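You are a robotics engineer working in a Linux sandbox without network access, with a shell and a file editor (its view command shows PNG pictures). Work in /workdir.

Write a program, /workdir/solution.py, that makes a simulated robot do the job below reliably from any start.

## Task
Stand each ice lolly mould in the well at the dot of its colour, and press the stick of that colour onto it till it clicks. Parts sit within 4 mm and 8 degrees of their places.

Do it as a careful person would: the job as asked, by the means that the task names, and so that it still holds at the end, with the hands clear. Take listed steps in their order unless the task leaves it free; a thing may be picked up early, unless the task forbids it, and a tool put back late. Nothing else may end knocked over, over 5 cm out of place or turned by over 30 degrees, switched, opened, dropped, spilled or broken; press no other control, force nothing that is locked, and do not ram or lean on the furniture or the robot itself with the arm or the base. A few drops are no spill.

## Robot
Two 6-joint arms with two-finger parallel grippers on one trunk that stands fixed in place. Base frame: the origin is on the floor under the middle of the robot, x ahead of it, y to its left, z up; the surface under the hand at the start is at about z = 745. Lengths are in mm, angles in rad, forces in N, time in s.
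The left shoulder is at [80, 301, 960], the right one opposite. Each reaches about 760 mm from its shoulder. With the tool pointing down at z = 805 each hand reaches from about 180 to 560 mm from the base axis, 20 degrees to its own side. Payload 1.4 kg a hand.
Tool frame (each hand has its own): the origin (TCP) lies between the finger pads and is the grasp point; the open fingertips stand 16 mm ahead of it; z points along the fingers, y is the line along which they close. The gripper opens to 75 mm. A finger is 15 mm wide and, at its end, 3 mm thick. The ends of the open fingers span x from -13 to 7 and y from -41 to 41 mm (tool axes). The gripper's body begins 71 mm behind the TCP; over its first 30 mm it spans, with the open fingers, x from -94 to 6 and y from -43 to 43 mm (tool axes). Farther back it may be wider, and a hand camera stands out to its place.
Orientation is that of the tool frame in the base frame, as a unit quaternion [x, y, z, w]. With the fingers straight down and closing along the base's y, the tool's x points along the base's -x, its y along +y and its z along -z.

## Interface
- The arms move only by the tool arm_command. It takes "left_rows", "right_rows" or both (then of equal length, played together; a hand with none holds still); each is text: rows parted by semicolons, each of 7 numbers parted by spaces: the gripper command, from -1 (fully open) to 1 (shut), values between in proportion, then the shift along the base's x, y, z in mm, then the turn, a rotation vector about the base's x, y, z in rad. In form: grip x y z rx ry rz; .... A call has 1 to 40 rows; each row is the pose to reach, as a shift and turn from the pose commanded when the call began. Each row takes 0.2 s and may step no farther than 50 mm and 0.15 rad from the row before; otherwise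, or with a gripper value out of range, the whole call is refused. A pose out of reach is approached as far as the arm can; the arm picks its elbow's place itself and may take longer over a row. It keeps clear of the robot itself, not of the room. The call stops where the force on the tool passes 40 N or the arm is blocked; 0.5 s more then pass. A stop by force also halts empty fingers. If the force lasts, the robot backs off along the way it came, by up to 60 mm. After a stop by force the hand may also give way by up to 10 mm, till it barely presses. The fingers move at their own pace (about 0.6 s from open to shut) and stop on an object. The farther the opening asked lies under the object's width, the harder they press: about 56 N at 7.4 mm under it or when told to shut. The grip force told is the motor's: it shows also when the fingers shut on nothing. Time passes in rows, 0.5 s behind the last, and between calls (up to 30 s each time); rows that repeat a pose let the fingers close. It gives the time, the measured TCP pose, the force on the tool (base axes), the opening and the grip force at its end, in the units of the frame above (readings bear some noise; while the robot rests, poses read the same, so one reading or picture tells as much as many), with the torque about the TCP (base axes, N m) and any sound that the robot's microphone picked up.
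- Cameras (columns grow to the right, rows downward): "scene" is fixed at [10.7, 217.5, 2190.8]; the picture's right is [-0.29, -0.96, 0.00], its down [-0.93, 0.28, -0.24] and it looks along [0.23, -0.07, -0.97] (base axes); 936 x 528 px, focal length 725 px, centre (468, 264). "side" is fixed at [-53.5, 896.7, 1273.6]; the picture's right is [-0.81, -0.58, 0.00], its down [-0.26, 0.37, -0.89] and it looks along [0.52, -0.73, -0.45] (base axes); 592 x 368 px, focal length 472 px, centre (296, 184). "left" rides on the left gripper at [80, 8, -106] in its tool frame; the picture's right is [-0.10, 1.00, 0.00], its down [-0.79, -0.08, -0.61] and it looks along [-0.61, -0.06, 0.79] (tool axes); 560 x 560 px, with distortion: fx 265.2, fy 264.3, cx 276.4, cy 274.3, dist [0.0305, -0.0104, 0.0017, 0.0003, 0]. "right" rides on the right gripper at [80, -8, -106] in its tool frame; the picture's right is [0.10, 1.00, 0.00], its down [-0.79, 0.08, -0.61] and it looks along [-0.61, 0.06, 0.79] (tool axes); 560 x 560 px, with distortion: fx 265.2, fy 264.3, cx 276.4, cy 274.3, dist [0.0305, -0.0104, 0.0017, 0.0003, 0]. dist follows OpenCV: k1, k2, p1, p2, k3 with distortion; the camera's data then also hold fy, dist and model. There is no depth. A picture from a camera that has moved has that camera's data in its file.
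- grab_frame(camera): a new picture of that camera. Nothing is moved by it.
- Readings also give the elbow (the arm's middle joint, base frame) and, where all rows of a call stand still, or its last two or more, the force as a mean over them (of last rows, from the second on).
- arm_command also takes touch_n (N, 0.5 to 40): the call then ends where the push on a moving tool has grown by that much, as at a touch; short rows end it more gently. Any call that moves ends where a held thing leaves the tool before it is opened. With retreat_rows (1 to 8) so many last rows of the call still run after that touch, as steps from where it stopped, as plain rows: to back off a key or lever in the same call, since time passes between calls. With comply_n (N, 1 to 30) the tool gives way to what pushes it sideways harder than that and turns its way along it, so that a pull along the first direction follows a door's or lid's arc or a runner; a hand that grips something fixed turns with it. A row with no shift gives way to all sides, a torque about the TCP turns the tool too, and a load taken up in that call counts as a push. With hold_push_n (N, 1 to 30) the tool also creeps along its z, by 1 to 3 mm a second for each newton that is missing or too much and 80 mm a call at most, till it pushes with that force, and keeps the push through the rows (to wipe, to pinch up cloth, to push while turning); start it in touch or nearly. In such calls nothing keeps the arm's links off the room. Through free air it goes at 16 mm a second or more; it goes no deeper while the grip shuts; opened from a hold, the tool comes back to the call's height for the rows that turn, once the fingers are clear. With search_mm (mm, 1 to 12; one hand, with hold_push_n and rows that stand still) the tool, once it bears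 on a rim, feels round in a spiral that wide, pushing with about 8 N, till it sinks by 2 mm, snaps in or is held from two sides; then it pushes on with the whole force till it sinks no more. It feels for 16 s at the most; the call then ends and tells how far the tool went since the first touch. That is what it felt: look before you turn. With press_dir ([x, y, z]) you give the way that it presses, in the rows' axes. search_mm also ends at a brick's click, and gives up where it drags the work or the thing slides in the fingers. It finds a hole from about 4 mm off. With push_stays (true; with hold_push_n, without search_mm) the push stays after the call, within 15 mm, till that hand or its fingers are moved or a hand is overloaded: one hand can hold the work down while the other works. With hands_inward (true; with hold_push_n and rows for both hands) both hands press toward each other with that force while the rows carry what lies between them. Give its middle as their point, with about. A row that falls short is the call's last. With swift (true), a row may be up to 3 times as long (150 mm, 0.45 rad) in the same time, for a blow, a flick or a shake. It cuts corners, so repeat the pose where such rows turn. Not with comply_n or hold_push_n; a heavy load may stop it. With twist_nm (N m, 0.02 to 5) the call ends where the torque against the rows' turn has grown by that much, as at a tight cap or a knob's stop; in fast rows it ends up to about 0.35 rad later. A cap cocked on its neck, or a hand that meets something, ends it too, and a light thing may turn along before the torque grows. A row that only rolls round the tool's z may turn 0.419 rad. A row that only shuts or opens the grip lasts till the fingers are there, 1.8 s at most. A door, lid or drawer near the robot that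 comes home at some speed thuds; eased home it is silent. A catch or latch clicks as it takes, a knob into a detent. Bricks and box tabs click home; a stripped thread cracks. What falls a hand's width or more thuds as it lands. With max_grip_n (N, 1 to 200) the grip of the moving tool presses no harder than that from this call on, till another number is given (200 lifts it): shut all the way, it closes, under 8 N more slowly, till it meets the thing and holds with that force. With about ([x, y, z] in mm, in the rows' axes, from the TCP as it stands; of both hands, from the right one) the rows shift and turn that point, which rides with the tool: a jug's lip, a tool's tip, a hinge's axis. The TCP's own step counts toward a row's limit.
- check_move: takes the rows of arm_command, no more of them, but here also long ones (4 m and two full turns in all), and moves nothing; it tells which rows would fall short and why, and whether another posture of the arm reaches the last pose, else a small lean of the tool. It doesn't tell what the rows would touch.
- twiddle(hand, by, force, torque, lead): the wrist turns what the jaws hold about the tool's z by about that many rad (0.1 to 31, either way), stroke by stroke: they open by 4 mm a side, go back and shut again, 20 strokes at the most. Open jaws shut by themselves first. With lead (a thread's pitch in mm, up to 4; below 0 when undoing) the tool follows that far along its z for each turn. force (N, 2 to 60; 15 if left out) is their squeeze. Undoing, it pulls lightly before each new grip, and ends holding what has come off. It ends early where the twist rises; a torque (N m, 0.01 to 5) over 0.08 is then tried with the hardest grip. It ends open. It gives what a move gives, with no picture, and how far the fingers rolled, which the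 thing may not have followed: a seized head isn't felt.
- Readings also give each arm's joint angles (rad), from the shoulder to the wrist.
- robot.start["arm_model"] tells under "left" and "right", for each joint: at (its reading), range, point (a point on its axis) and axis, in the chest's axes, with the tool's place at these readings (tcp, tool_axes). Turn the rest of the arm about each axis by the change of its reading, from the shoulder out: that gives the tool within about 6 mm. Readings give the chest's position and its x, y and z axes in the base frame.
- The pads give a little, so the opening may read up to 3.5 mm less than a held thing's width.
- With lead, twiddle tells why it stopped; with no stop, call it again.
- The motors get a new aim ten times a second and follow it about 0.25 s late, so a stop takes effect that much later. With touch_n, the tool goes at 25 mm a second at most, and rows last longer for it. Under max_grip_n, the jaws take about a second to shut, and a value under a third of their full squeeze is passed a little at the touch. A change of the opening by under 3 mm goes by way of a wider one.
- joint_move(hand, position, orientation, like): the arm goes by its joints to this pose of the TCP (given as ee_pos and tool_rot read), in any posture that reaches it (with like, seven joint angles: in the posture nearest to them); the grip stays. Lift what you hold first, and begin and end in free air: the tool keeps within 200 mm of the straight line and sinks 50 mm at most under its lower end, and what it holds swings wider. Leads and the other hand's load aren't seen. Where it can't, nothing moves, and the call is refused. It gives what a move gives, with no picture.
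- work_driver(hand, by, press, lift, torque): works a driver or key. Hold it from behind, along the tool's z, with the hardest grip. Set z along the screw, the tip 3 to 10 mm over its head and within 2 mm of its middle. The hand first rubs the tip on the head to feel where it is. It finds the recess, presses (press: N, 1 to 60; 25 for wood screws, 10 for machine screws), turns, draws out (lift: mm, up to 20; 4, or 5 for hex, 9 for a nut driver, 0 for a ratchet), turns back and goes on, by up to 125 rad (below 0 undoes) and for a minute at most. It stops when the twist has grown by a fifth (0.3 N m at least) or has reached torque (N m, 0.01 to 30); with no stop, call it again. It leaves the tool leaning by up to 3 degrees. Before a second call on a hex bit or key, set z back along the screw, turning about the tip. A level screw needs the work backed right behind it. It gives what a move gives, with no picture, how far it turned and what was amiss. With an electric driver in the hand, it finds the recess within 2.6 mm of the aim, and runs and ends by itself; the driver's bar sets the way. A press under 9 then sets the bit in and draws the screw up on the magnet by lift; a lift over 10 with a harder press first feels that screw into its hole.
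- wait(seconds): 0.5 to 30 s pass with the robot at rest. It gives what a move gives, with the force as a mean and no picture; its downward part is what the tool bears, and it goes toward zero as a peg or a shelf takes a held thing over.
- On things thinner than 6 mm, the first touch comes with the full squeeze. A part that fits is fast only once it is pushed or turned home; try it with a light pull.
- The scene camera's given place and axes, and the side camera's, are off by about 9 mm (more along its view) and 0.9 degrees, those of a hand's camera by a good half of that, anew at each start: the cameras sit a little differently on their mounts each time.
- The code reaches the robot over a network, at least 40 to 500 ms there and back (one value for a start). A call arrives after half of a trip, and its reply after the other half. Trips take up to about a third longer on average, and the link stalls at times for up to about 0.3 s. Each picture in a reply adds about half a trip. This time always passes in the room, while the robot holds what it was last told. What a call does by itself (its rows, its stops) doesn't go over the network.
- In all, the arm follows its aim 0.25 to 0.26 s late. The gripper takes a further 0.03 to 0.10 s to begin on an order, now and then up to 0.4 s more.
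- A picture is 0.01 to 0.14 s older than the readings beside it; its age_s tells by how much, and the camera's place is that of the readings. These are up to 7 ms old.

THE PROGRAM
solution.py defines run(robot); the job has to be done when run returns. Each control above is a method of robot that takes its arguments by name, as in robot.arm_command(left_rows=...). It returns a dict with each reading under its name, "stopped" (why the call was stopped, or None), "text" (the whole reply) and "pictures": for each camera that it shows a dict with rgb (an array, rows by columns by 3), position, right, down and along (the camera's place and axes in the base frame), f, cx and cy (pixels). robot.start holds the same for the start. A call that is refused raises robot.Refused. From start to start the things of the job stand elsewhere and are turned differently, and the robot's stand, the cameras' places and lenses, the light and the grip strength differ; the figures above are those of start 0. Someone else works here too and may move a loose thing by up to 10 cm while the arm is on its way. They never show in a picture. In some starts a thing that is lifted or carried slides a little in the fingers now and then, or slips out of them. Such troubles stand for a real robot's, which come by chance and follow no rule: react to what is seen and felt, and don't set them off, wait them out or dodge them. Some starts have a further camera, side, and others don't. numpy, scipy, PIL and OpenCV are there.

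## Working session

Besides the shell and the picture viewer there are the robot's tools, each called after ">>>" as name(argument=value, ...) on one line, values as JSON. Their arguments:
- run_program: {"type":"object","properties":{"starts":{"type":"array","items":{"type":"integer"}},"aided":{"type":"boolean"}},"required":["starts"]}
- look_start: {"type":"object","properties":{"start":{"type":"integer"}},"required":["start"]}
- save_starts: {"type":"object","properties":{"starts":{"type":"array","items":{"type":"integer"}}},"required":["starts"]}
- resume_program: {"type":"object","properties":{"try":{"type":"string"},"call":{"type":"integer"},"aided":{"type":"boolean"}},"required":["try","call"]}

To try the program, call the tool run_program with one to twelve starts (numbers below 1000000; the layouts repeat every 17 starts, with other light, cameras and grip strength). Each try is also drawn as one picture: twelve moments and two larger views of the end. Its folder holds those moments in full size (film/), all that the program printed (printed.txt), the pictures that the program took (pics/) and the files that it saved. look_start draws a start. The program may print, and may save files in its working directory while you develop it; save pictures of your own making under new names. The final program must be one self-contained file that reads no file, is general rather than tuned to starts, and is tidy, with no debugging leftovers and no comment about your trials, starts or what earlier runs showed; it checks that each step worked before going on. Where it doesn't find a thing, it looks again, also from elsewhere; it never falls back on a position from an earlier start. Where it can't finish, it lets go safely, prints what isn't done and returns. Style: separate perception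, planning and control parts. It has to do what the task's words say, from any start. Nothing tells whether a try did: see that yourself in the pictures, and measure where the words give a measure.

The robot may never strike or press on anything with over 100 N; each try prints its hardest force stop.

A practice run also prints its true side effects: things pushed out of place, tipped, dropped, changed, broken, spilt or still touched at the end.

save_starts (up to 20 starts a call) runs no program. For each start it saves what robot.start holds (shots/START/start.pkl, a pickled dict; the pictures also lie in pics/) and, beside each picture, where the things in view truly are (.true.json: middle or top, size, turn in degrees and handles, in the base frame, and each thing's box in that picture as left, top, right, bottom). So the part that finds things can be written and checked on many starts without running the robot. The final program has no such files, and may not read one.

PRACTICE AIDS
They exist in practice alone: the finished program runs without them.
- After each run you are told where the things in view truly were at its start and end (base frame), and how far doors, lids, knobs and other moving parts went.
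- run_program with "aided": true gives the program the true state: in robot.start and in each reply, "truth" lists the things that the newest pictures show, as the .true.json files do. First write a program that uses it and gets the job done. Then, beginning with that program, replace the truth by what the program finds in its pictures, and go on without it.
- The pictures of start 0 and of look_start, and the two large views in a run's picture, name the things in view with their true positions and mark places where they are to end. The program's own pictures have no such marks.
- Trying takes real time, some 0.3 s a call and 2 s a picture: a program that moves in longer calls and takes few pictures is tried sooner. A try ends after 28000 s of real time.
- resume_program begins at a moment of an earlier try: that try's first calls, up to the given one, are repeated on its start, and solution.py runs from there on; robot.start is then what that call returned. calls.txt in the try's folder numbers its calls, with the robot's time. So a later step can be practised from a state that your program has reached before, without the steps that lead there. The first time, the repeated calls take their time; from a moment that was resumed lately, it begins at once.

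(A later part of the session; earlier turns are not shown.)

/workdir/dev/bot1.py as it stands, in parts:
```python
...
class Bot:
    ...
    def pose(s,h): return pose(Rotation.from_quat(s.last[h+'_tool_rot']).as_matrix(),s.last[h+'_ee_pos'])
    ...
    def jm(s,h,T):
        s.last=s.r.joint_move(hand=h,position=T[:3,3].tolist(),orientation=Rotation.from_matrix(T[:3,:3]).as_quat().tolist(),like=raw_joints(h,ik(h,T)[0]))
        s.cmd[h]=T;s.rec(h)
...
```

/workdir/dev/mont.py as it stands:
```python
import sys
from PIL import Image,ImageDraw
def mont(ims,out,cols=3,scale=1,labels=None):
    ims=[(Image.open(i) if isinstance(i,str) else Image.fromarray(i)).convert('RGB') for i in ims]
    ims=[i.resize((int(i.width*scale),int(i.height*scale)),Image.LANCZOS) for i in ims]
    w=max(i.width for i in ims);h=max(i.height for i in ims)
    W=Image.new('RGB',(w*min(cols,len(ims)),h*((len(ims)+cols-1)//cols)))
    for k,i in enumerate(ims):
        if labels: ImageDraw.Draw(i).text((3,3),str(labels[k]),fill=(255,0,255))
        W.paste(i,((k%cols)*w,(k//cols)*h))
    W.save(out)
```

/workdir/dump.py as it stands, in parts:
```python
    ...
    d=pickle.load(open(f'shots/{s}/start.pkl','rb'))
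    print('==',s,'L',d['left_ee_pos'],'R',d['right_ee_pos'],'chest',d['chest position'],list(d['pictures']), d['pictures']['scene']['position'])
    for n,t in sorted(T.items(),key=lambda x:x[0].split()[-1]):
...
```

>>> run_program(starts=[21], aided=true)

```text
start 21: the program ran to its end; ended at 90 s after 104 calls; force stops 0; side effects: none; picture: runs/006_start21/film.png
truly, at the start (base frame, mm): white lolly stand middle [487.0, 71.0, 763.0], turned 97.0 degrees; red lolly mould middle [561.0, 364.0, 785.0], turned -86.0 degrees; orange lolly mould middle [426.0, 449.0, 781.0], turned -9.0 degrees; yellow lolly mould middle [545.0, 259.0, 785.0], turned -85.0 degrees; green lolly mould middle [464.0, 228.0, 781.0], turned 91.0 degrees; blue lolly mould middle [357.0, 342.0, 781.0], turned 91.0 degrees; red lolly stick middle [461.0, -175.0, 802.0], turned -90.0 degrees; orange lolly stick middle [789.0, -245.0, 762.0], turned -19.0 degrees; yellow lolly stick middle [333.0, -374.0, 762.0], turned -140.0 degrees; green lolly stick middle [420.0, -98.0, 768.0], turned -155.0 degrees; blue lolly stick middle [561.0, -150.0, 802.0], turned -90.0 degrees; teal tray middle [511.0, 335.0, 751.0], turned -90.0 degrees; grey tray middle [511.0, -175.0, 775.0], turned -90.0 degrees
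truly, at the end (base frame, mm): white lolly stand middle [487.0, 71.0, 763.0], turned 97.0 degrees; red lolly mould middle [561.0, 364.0, 785.0], turned -86.0 degrees; orange lolly mould middle [426.0, 449.0, 781.0], turned -9.0 degrees; yellow lolly mould middle [545.0, 259.0, 785.0], turned -85.0 degrees; green lolly mould middle [464.0, 228.0, 781.0], turned 91.0 degrees; blue lolly mould middle [357.0, 342.0, 781.0], turned 91.0 degrees; red lolly stick middle [461.0, -175.0, 802.0], turned -90.0 degrees; orange lolly stick middle [789.0, -245.0, 762.0], turned -19.0 degrees; yellow lolly stick middle [333.0, -374.0, 762.0], turned -140.0 degrees; green lolly stick middle [420.0, -98.0, 768.0], turned -155.0 degrees; blue lolly stick middle [561.0, -150.0, 802.0], turned -90.0 degrees; teal tray middle [511.0, 335.0, 751.0], turned -90.0 degrees; grey tray middle [511.0, -175.0, 775.0], turned -90.0 degrees; ice lolly leaflet middle [744.0, 80.0, 878.0], turned -90.0 degrees
every row is in reach
40 [324.5, 42.8, 879.8] [327.5, -32.8, 880.4] None {"left joints allow a turn about the tool's z of"}
every row is in reach
20 [324.4, 23.5, 879.4] [327.6, -32.8, 880.5] None {"left joints allow a turn about the tool's z of"}
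every row is in reach
10 [325.8, 21.0, 877.4] [328.6, -37.6, 878.4] None {"left joints allow a turn about the tool's z of"}
every row is in reach
0 [326.3, 17.5, 874.5] [328.8, -45.2, 875.8] None {"left joints allow a turn about the tool's z of"}
0 [(30, 21), (34, 30), (38, 30), (42, 35), (30, 32), (20, 25), (10, 13), (0, 6), (-4, 0), (-8, -5), (0, 0)]
1 [(30, 16), (34, 18), (38, 26), (42, 28), (30, 28), (20, 28), (10, 26), (0, 12), (-4, 11), (-8, 4), (0, 4)]
2 [(30, 25), (34, 32), (38, 35), (42, 42), (30, 40), (20, 28), (10, 14), (0, 12), (-4, 2), (-8, 0), (0, 0)]
3 [(30, 23), (34, 25), (38, 34), (42, 32), (30, 34), (20, 29), (10, 22), (0, 9), (-4, 9), (-8, 9), (0, 4)]
4 [(30, 24), (34, 24), (38, 30), (42, 33), (30, 31), (20, 24), (10, 19), (0, 9), (-4, 5), (-8, 0), (0, 2)]
5 [(30, 20), (34, 29), (38, 29), (42, 33), (30, 33), (20, 29), (10, 19), (0, 8), (-4, 6), (-8, -2), (0, -2)]
```

```bash
cd /workdir; python3 - <<'E'
import sys;sys.path.insert(0,'/workdir/dev')
from bot1 import *
from mont import *
import cv2
L,M=pickle.load(open(f'runs/006_start21/log.pkl','rb'))
print([(i,l['cam']) for i,l in enumerate(L)])
g=lambda i:(255*(L[i]['pic']['rgb']/255.)**.55).astype(np.uint8)
mont([g(i)[::-1,::-1] for i in(0,2,4,8,11,12)],'v/a.png',3,1.1)
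E
```

```text
[(0, 'left'), (1, 'side'), (2, 'left'), (3, 'side'), (4, 'left'), (5, 'side'), (6, 'left'), (7, 'side'), (8, 'left'), (9, 'right'), (10, 'side'), (11, 'left'), (12, 'right'), (13, 'side'), (14, 'scene')]
```

View /workdir/v/a.png

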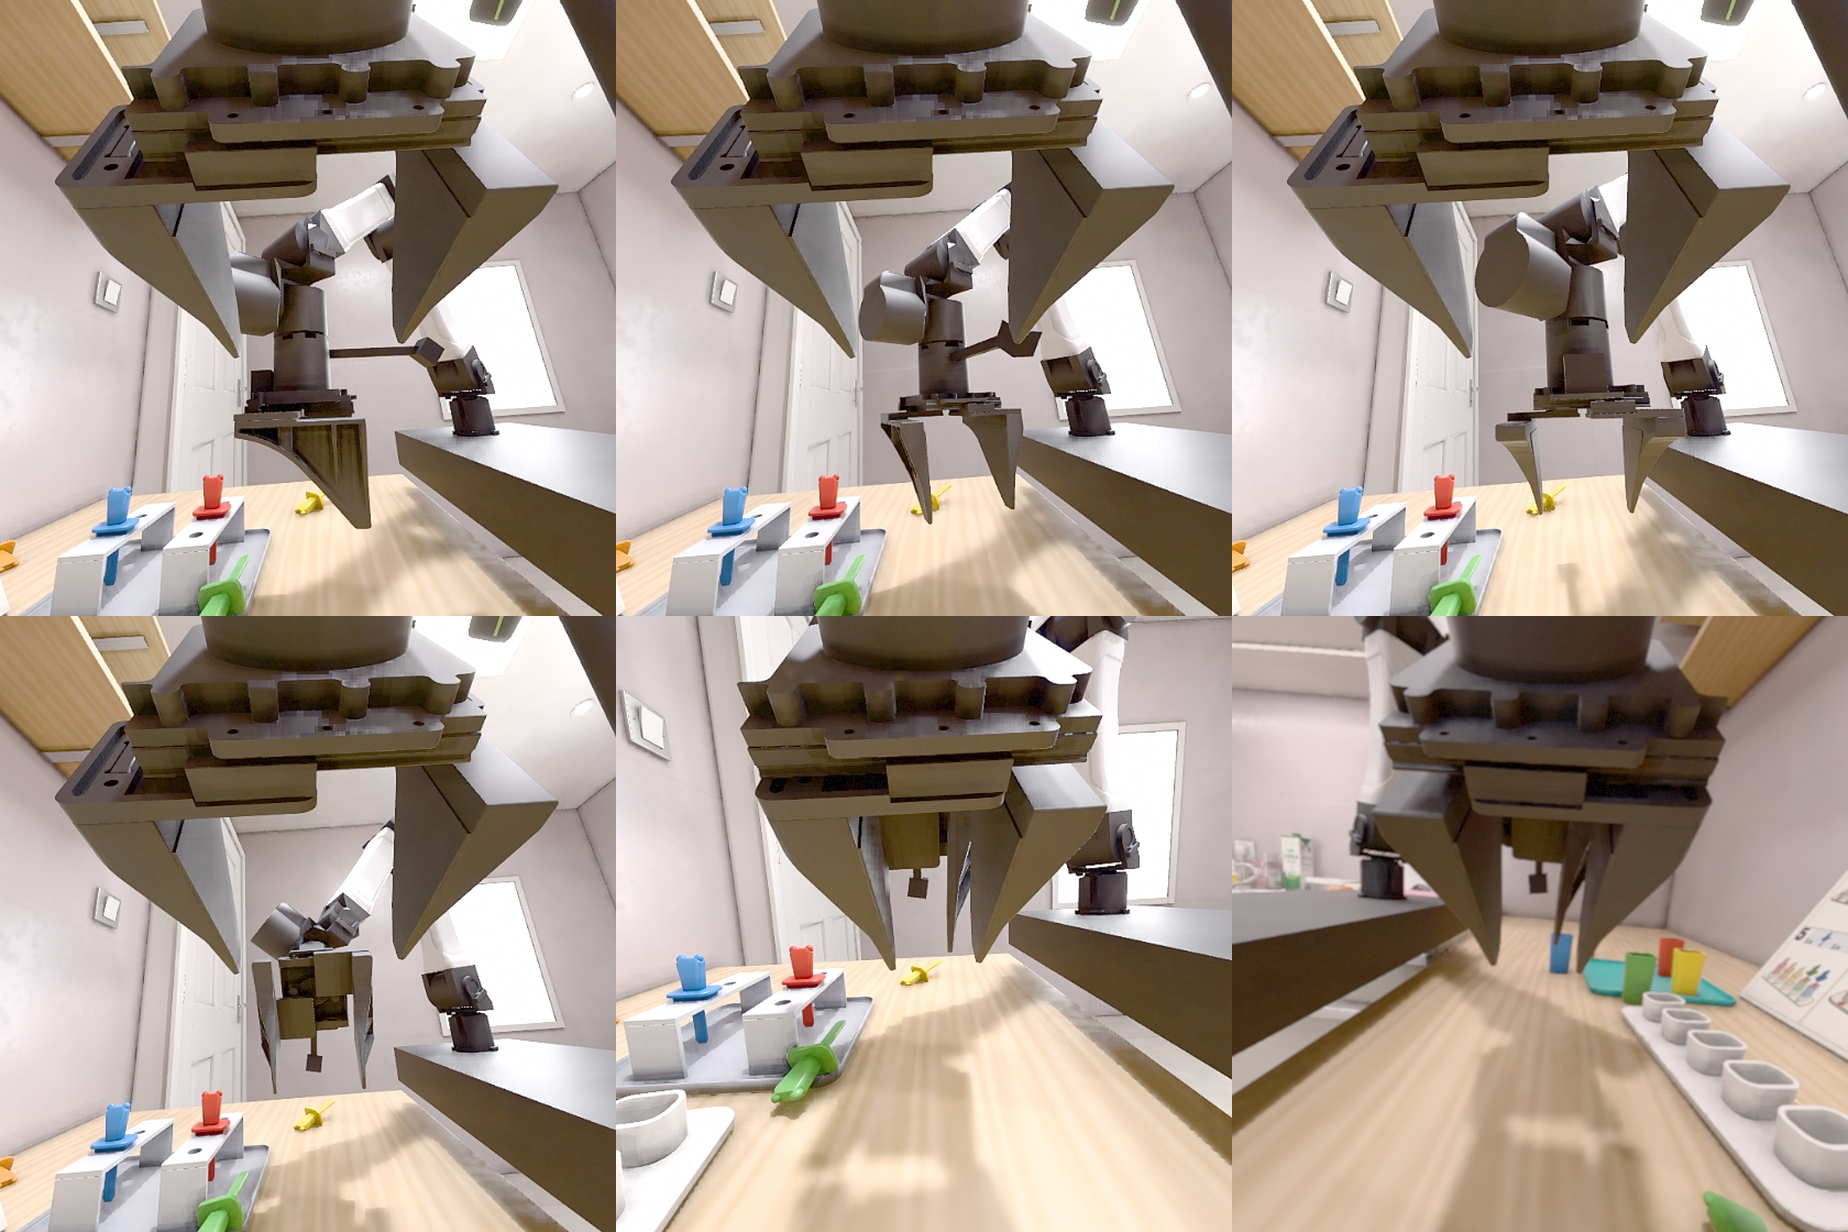

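```bash
cd /workdir; python3 - <<'E'
import sys;sys.path.insert(0,'/workdir/dev')
from bot1 import *
from mont import *
import cv2
L,M=pickle.load(open(f'runs/006_start21/log.pkl','rb'))
out=[]
for i,(ax,val) in ((0,(1,45)),(4,(0,-20)),(0,(1,0))):
    l=L[i];p=l['pic'];Rc=np.c_[p['right'],p['down'],p['along']];T=pose(Rotation.from_quat(l['last']['right_tool_rot']).as_matrix(),l['last']['right_ee_pos'])
    u,v=np.meshgrid(np.arange(-140,120,.5),np.arange(-290,40,.5))
    P=np.zeros(u.shape+(3,));P[...,1-ax]=u;P[...,ax]=val;P[...,2]=v
    X=(P@T[:3,:3].T+T[:3,3]-p['position'])@Rc
    im=cv2.remap((255*(p['rgb']/255.)**.55).astype(np.uint8),(X[...,0]/X[...,2]*p['f']+p['cx']).astype('f'),(X[...,1]/X[...,2]*p['fy']+p['cy']).astype('f'),cv2.INTER_CUBIC)
    for k in range(-140,120,20): cv2.line(im,((k+140)*2,0),((k+140)*2,660),(0,200,255) if k else(255,0,0),1);cv2.putText(im,str(k),((k+140)*2,12),0,.35,(255,0,0))
    for k in range(-280,40,20): cv2.line(im,(0,(k+290)*2),(520,(k+290)*2),(0,200,255) if k else(255,0,0),1);cv2.putText(im,str(k),(0,(k+290)*2),0,.35,(255,0,0))
    out.append(im)
mont(out,'v/a.png',3,1.2)
E
```

```text
(no output)
```

View /workdir/v/a.png

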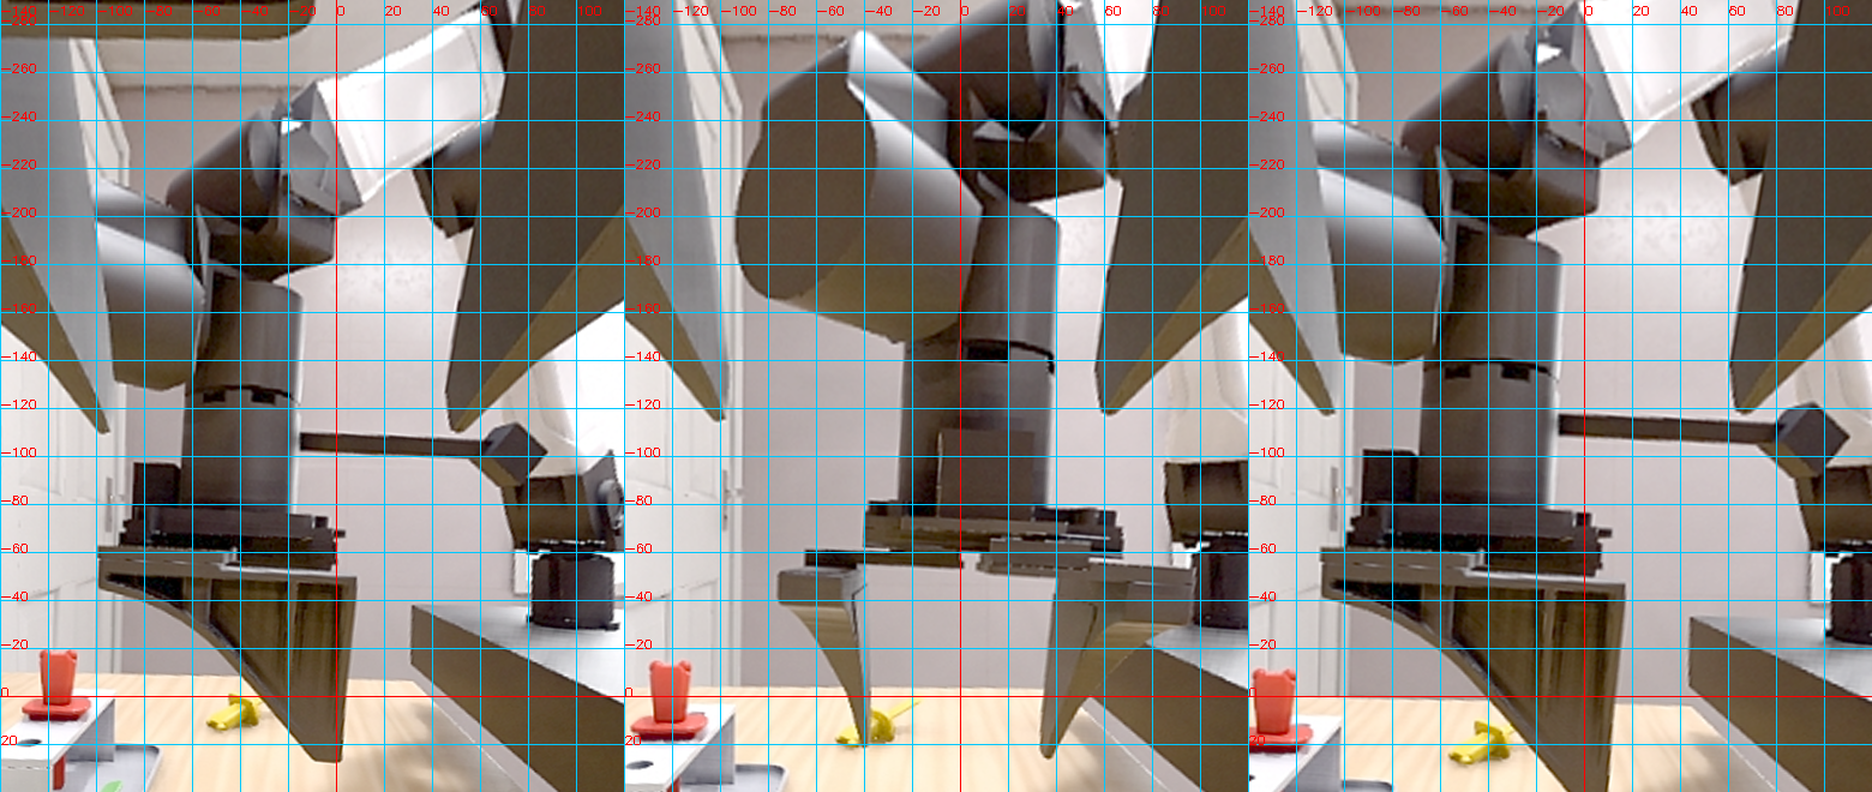

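```bash
cd /workdir
python3 - <<'E'
import cv2,numpy as np,sys
sys.path.insert(0,'dev');from mont import *
out=[]
for s,c in [(s,c) for s in(1,3,6,8,11,15,21,27) for c in('scene','left')]:
    im=cv2.imread(f'shots/{s}/pics/000_{c}.png');h=cv2.cvtColor(im.astype('f')/255,cv2.COLOR_BGR2HSV);m=h[...,2]>.2
    H=(h[...,0][m]+30)%360;S=h[...,1][m]
    A=np.histogram2d(S,H,bins=(100,270),range=((0,1.0001),(0,270)))[0][::-1]
    A=np.clip(np.log1p(A)*45,0,255).astype(np.uint8);A=cv2.resize(cv2.applyColorMap(A,cv2.COLORMAP_INFERNO)[...,::-1],(460,200),interpolation=cv2.INTER_NEAREST).copy()
    for k in range(0,270,30): cv2.putText(A,str(k-30),(int(k*460/270),196),0,.3,(0,255,0))
    out.append(A)
mont(out,'v/a.png',4)
E
```

```text
(no output)
```

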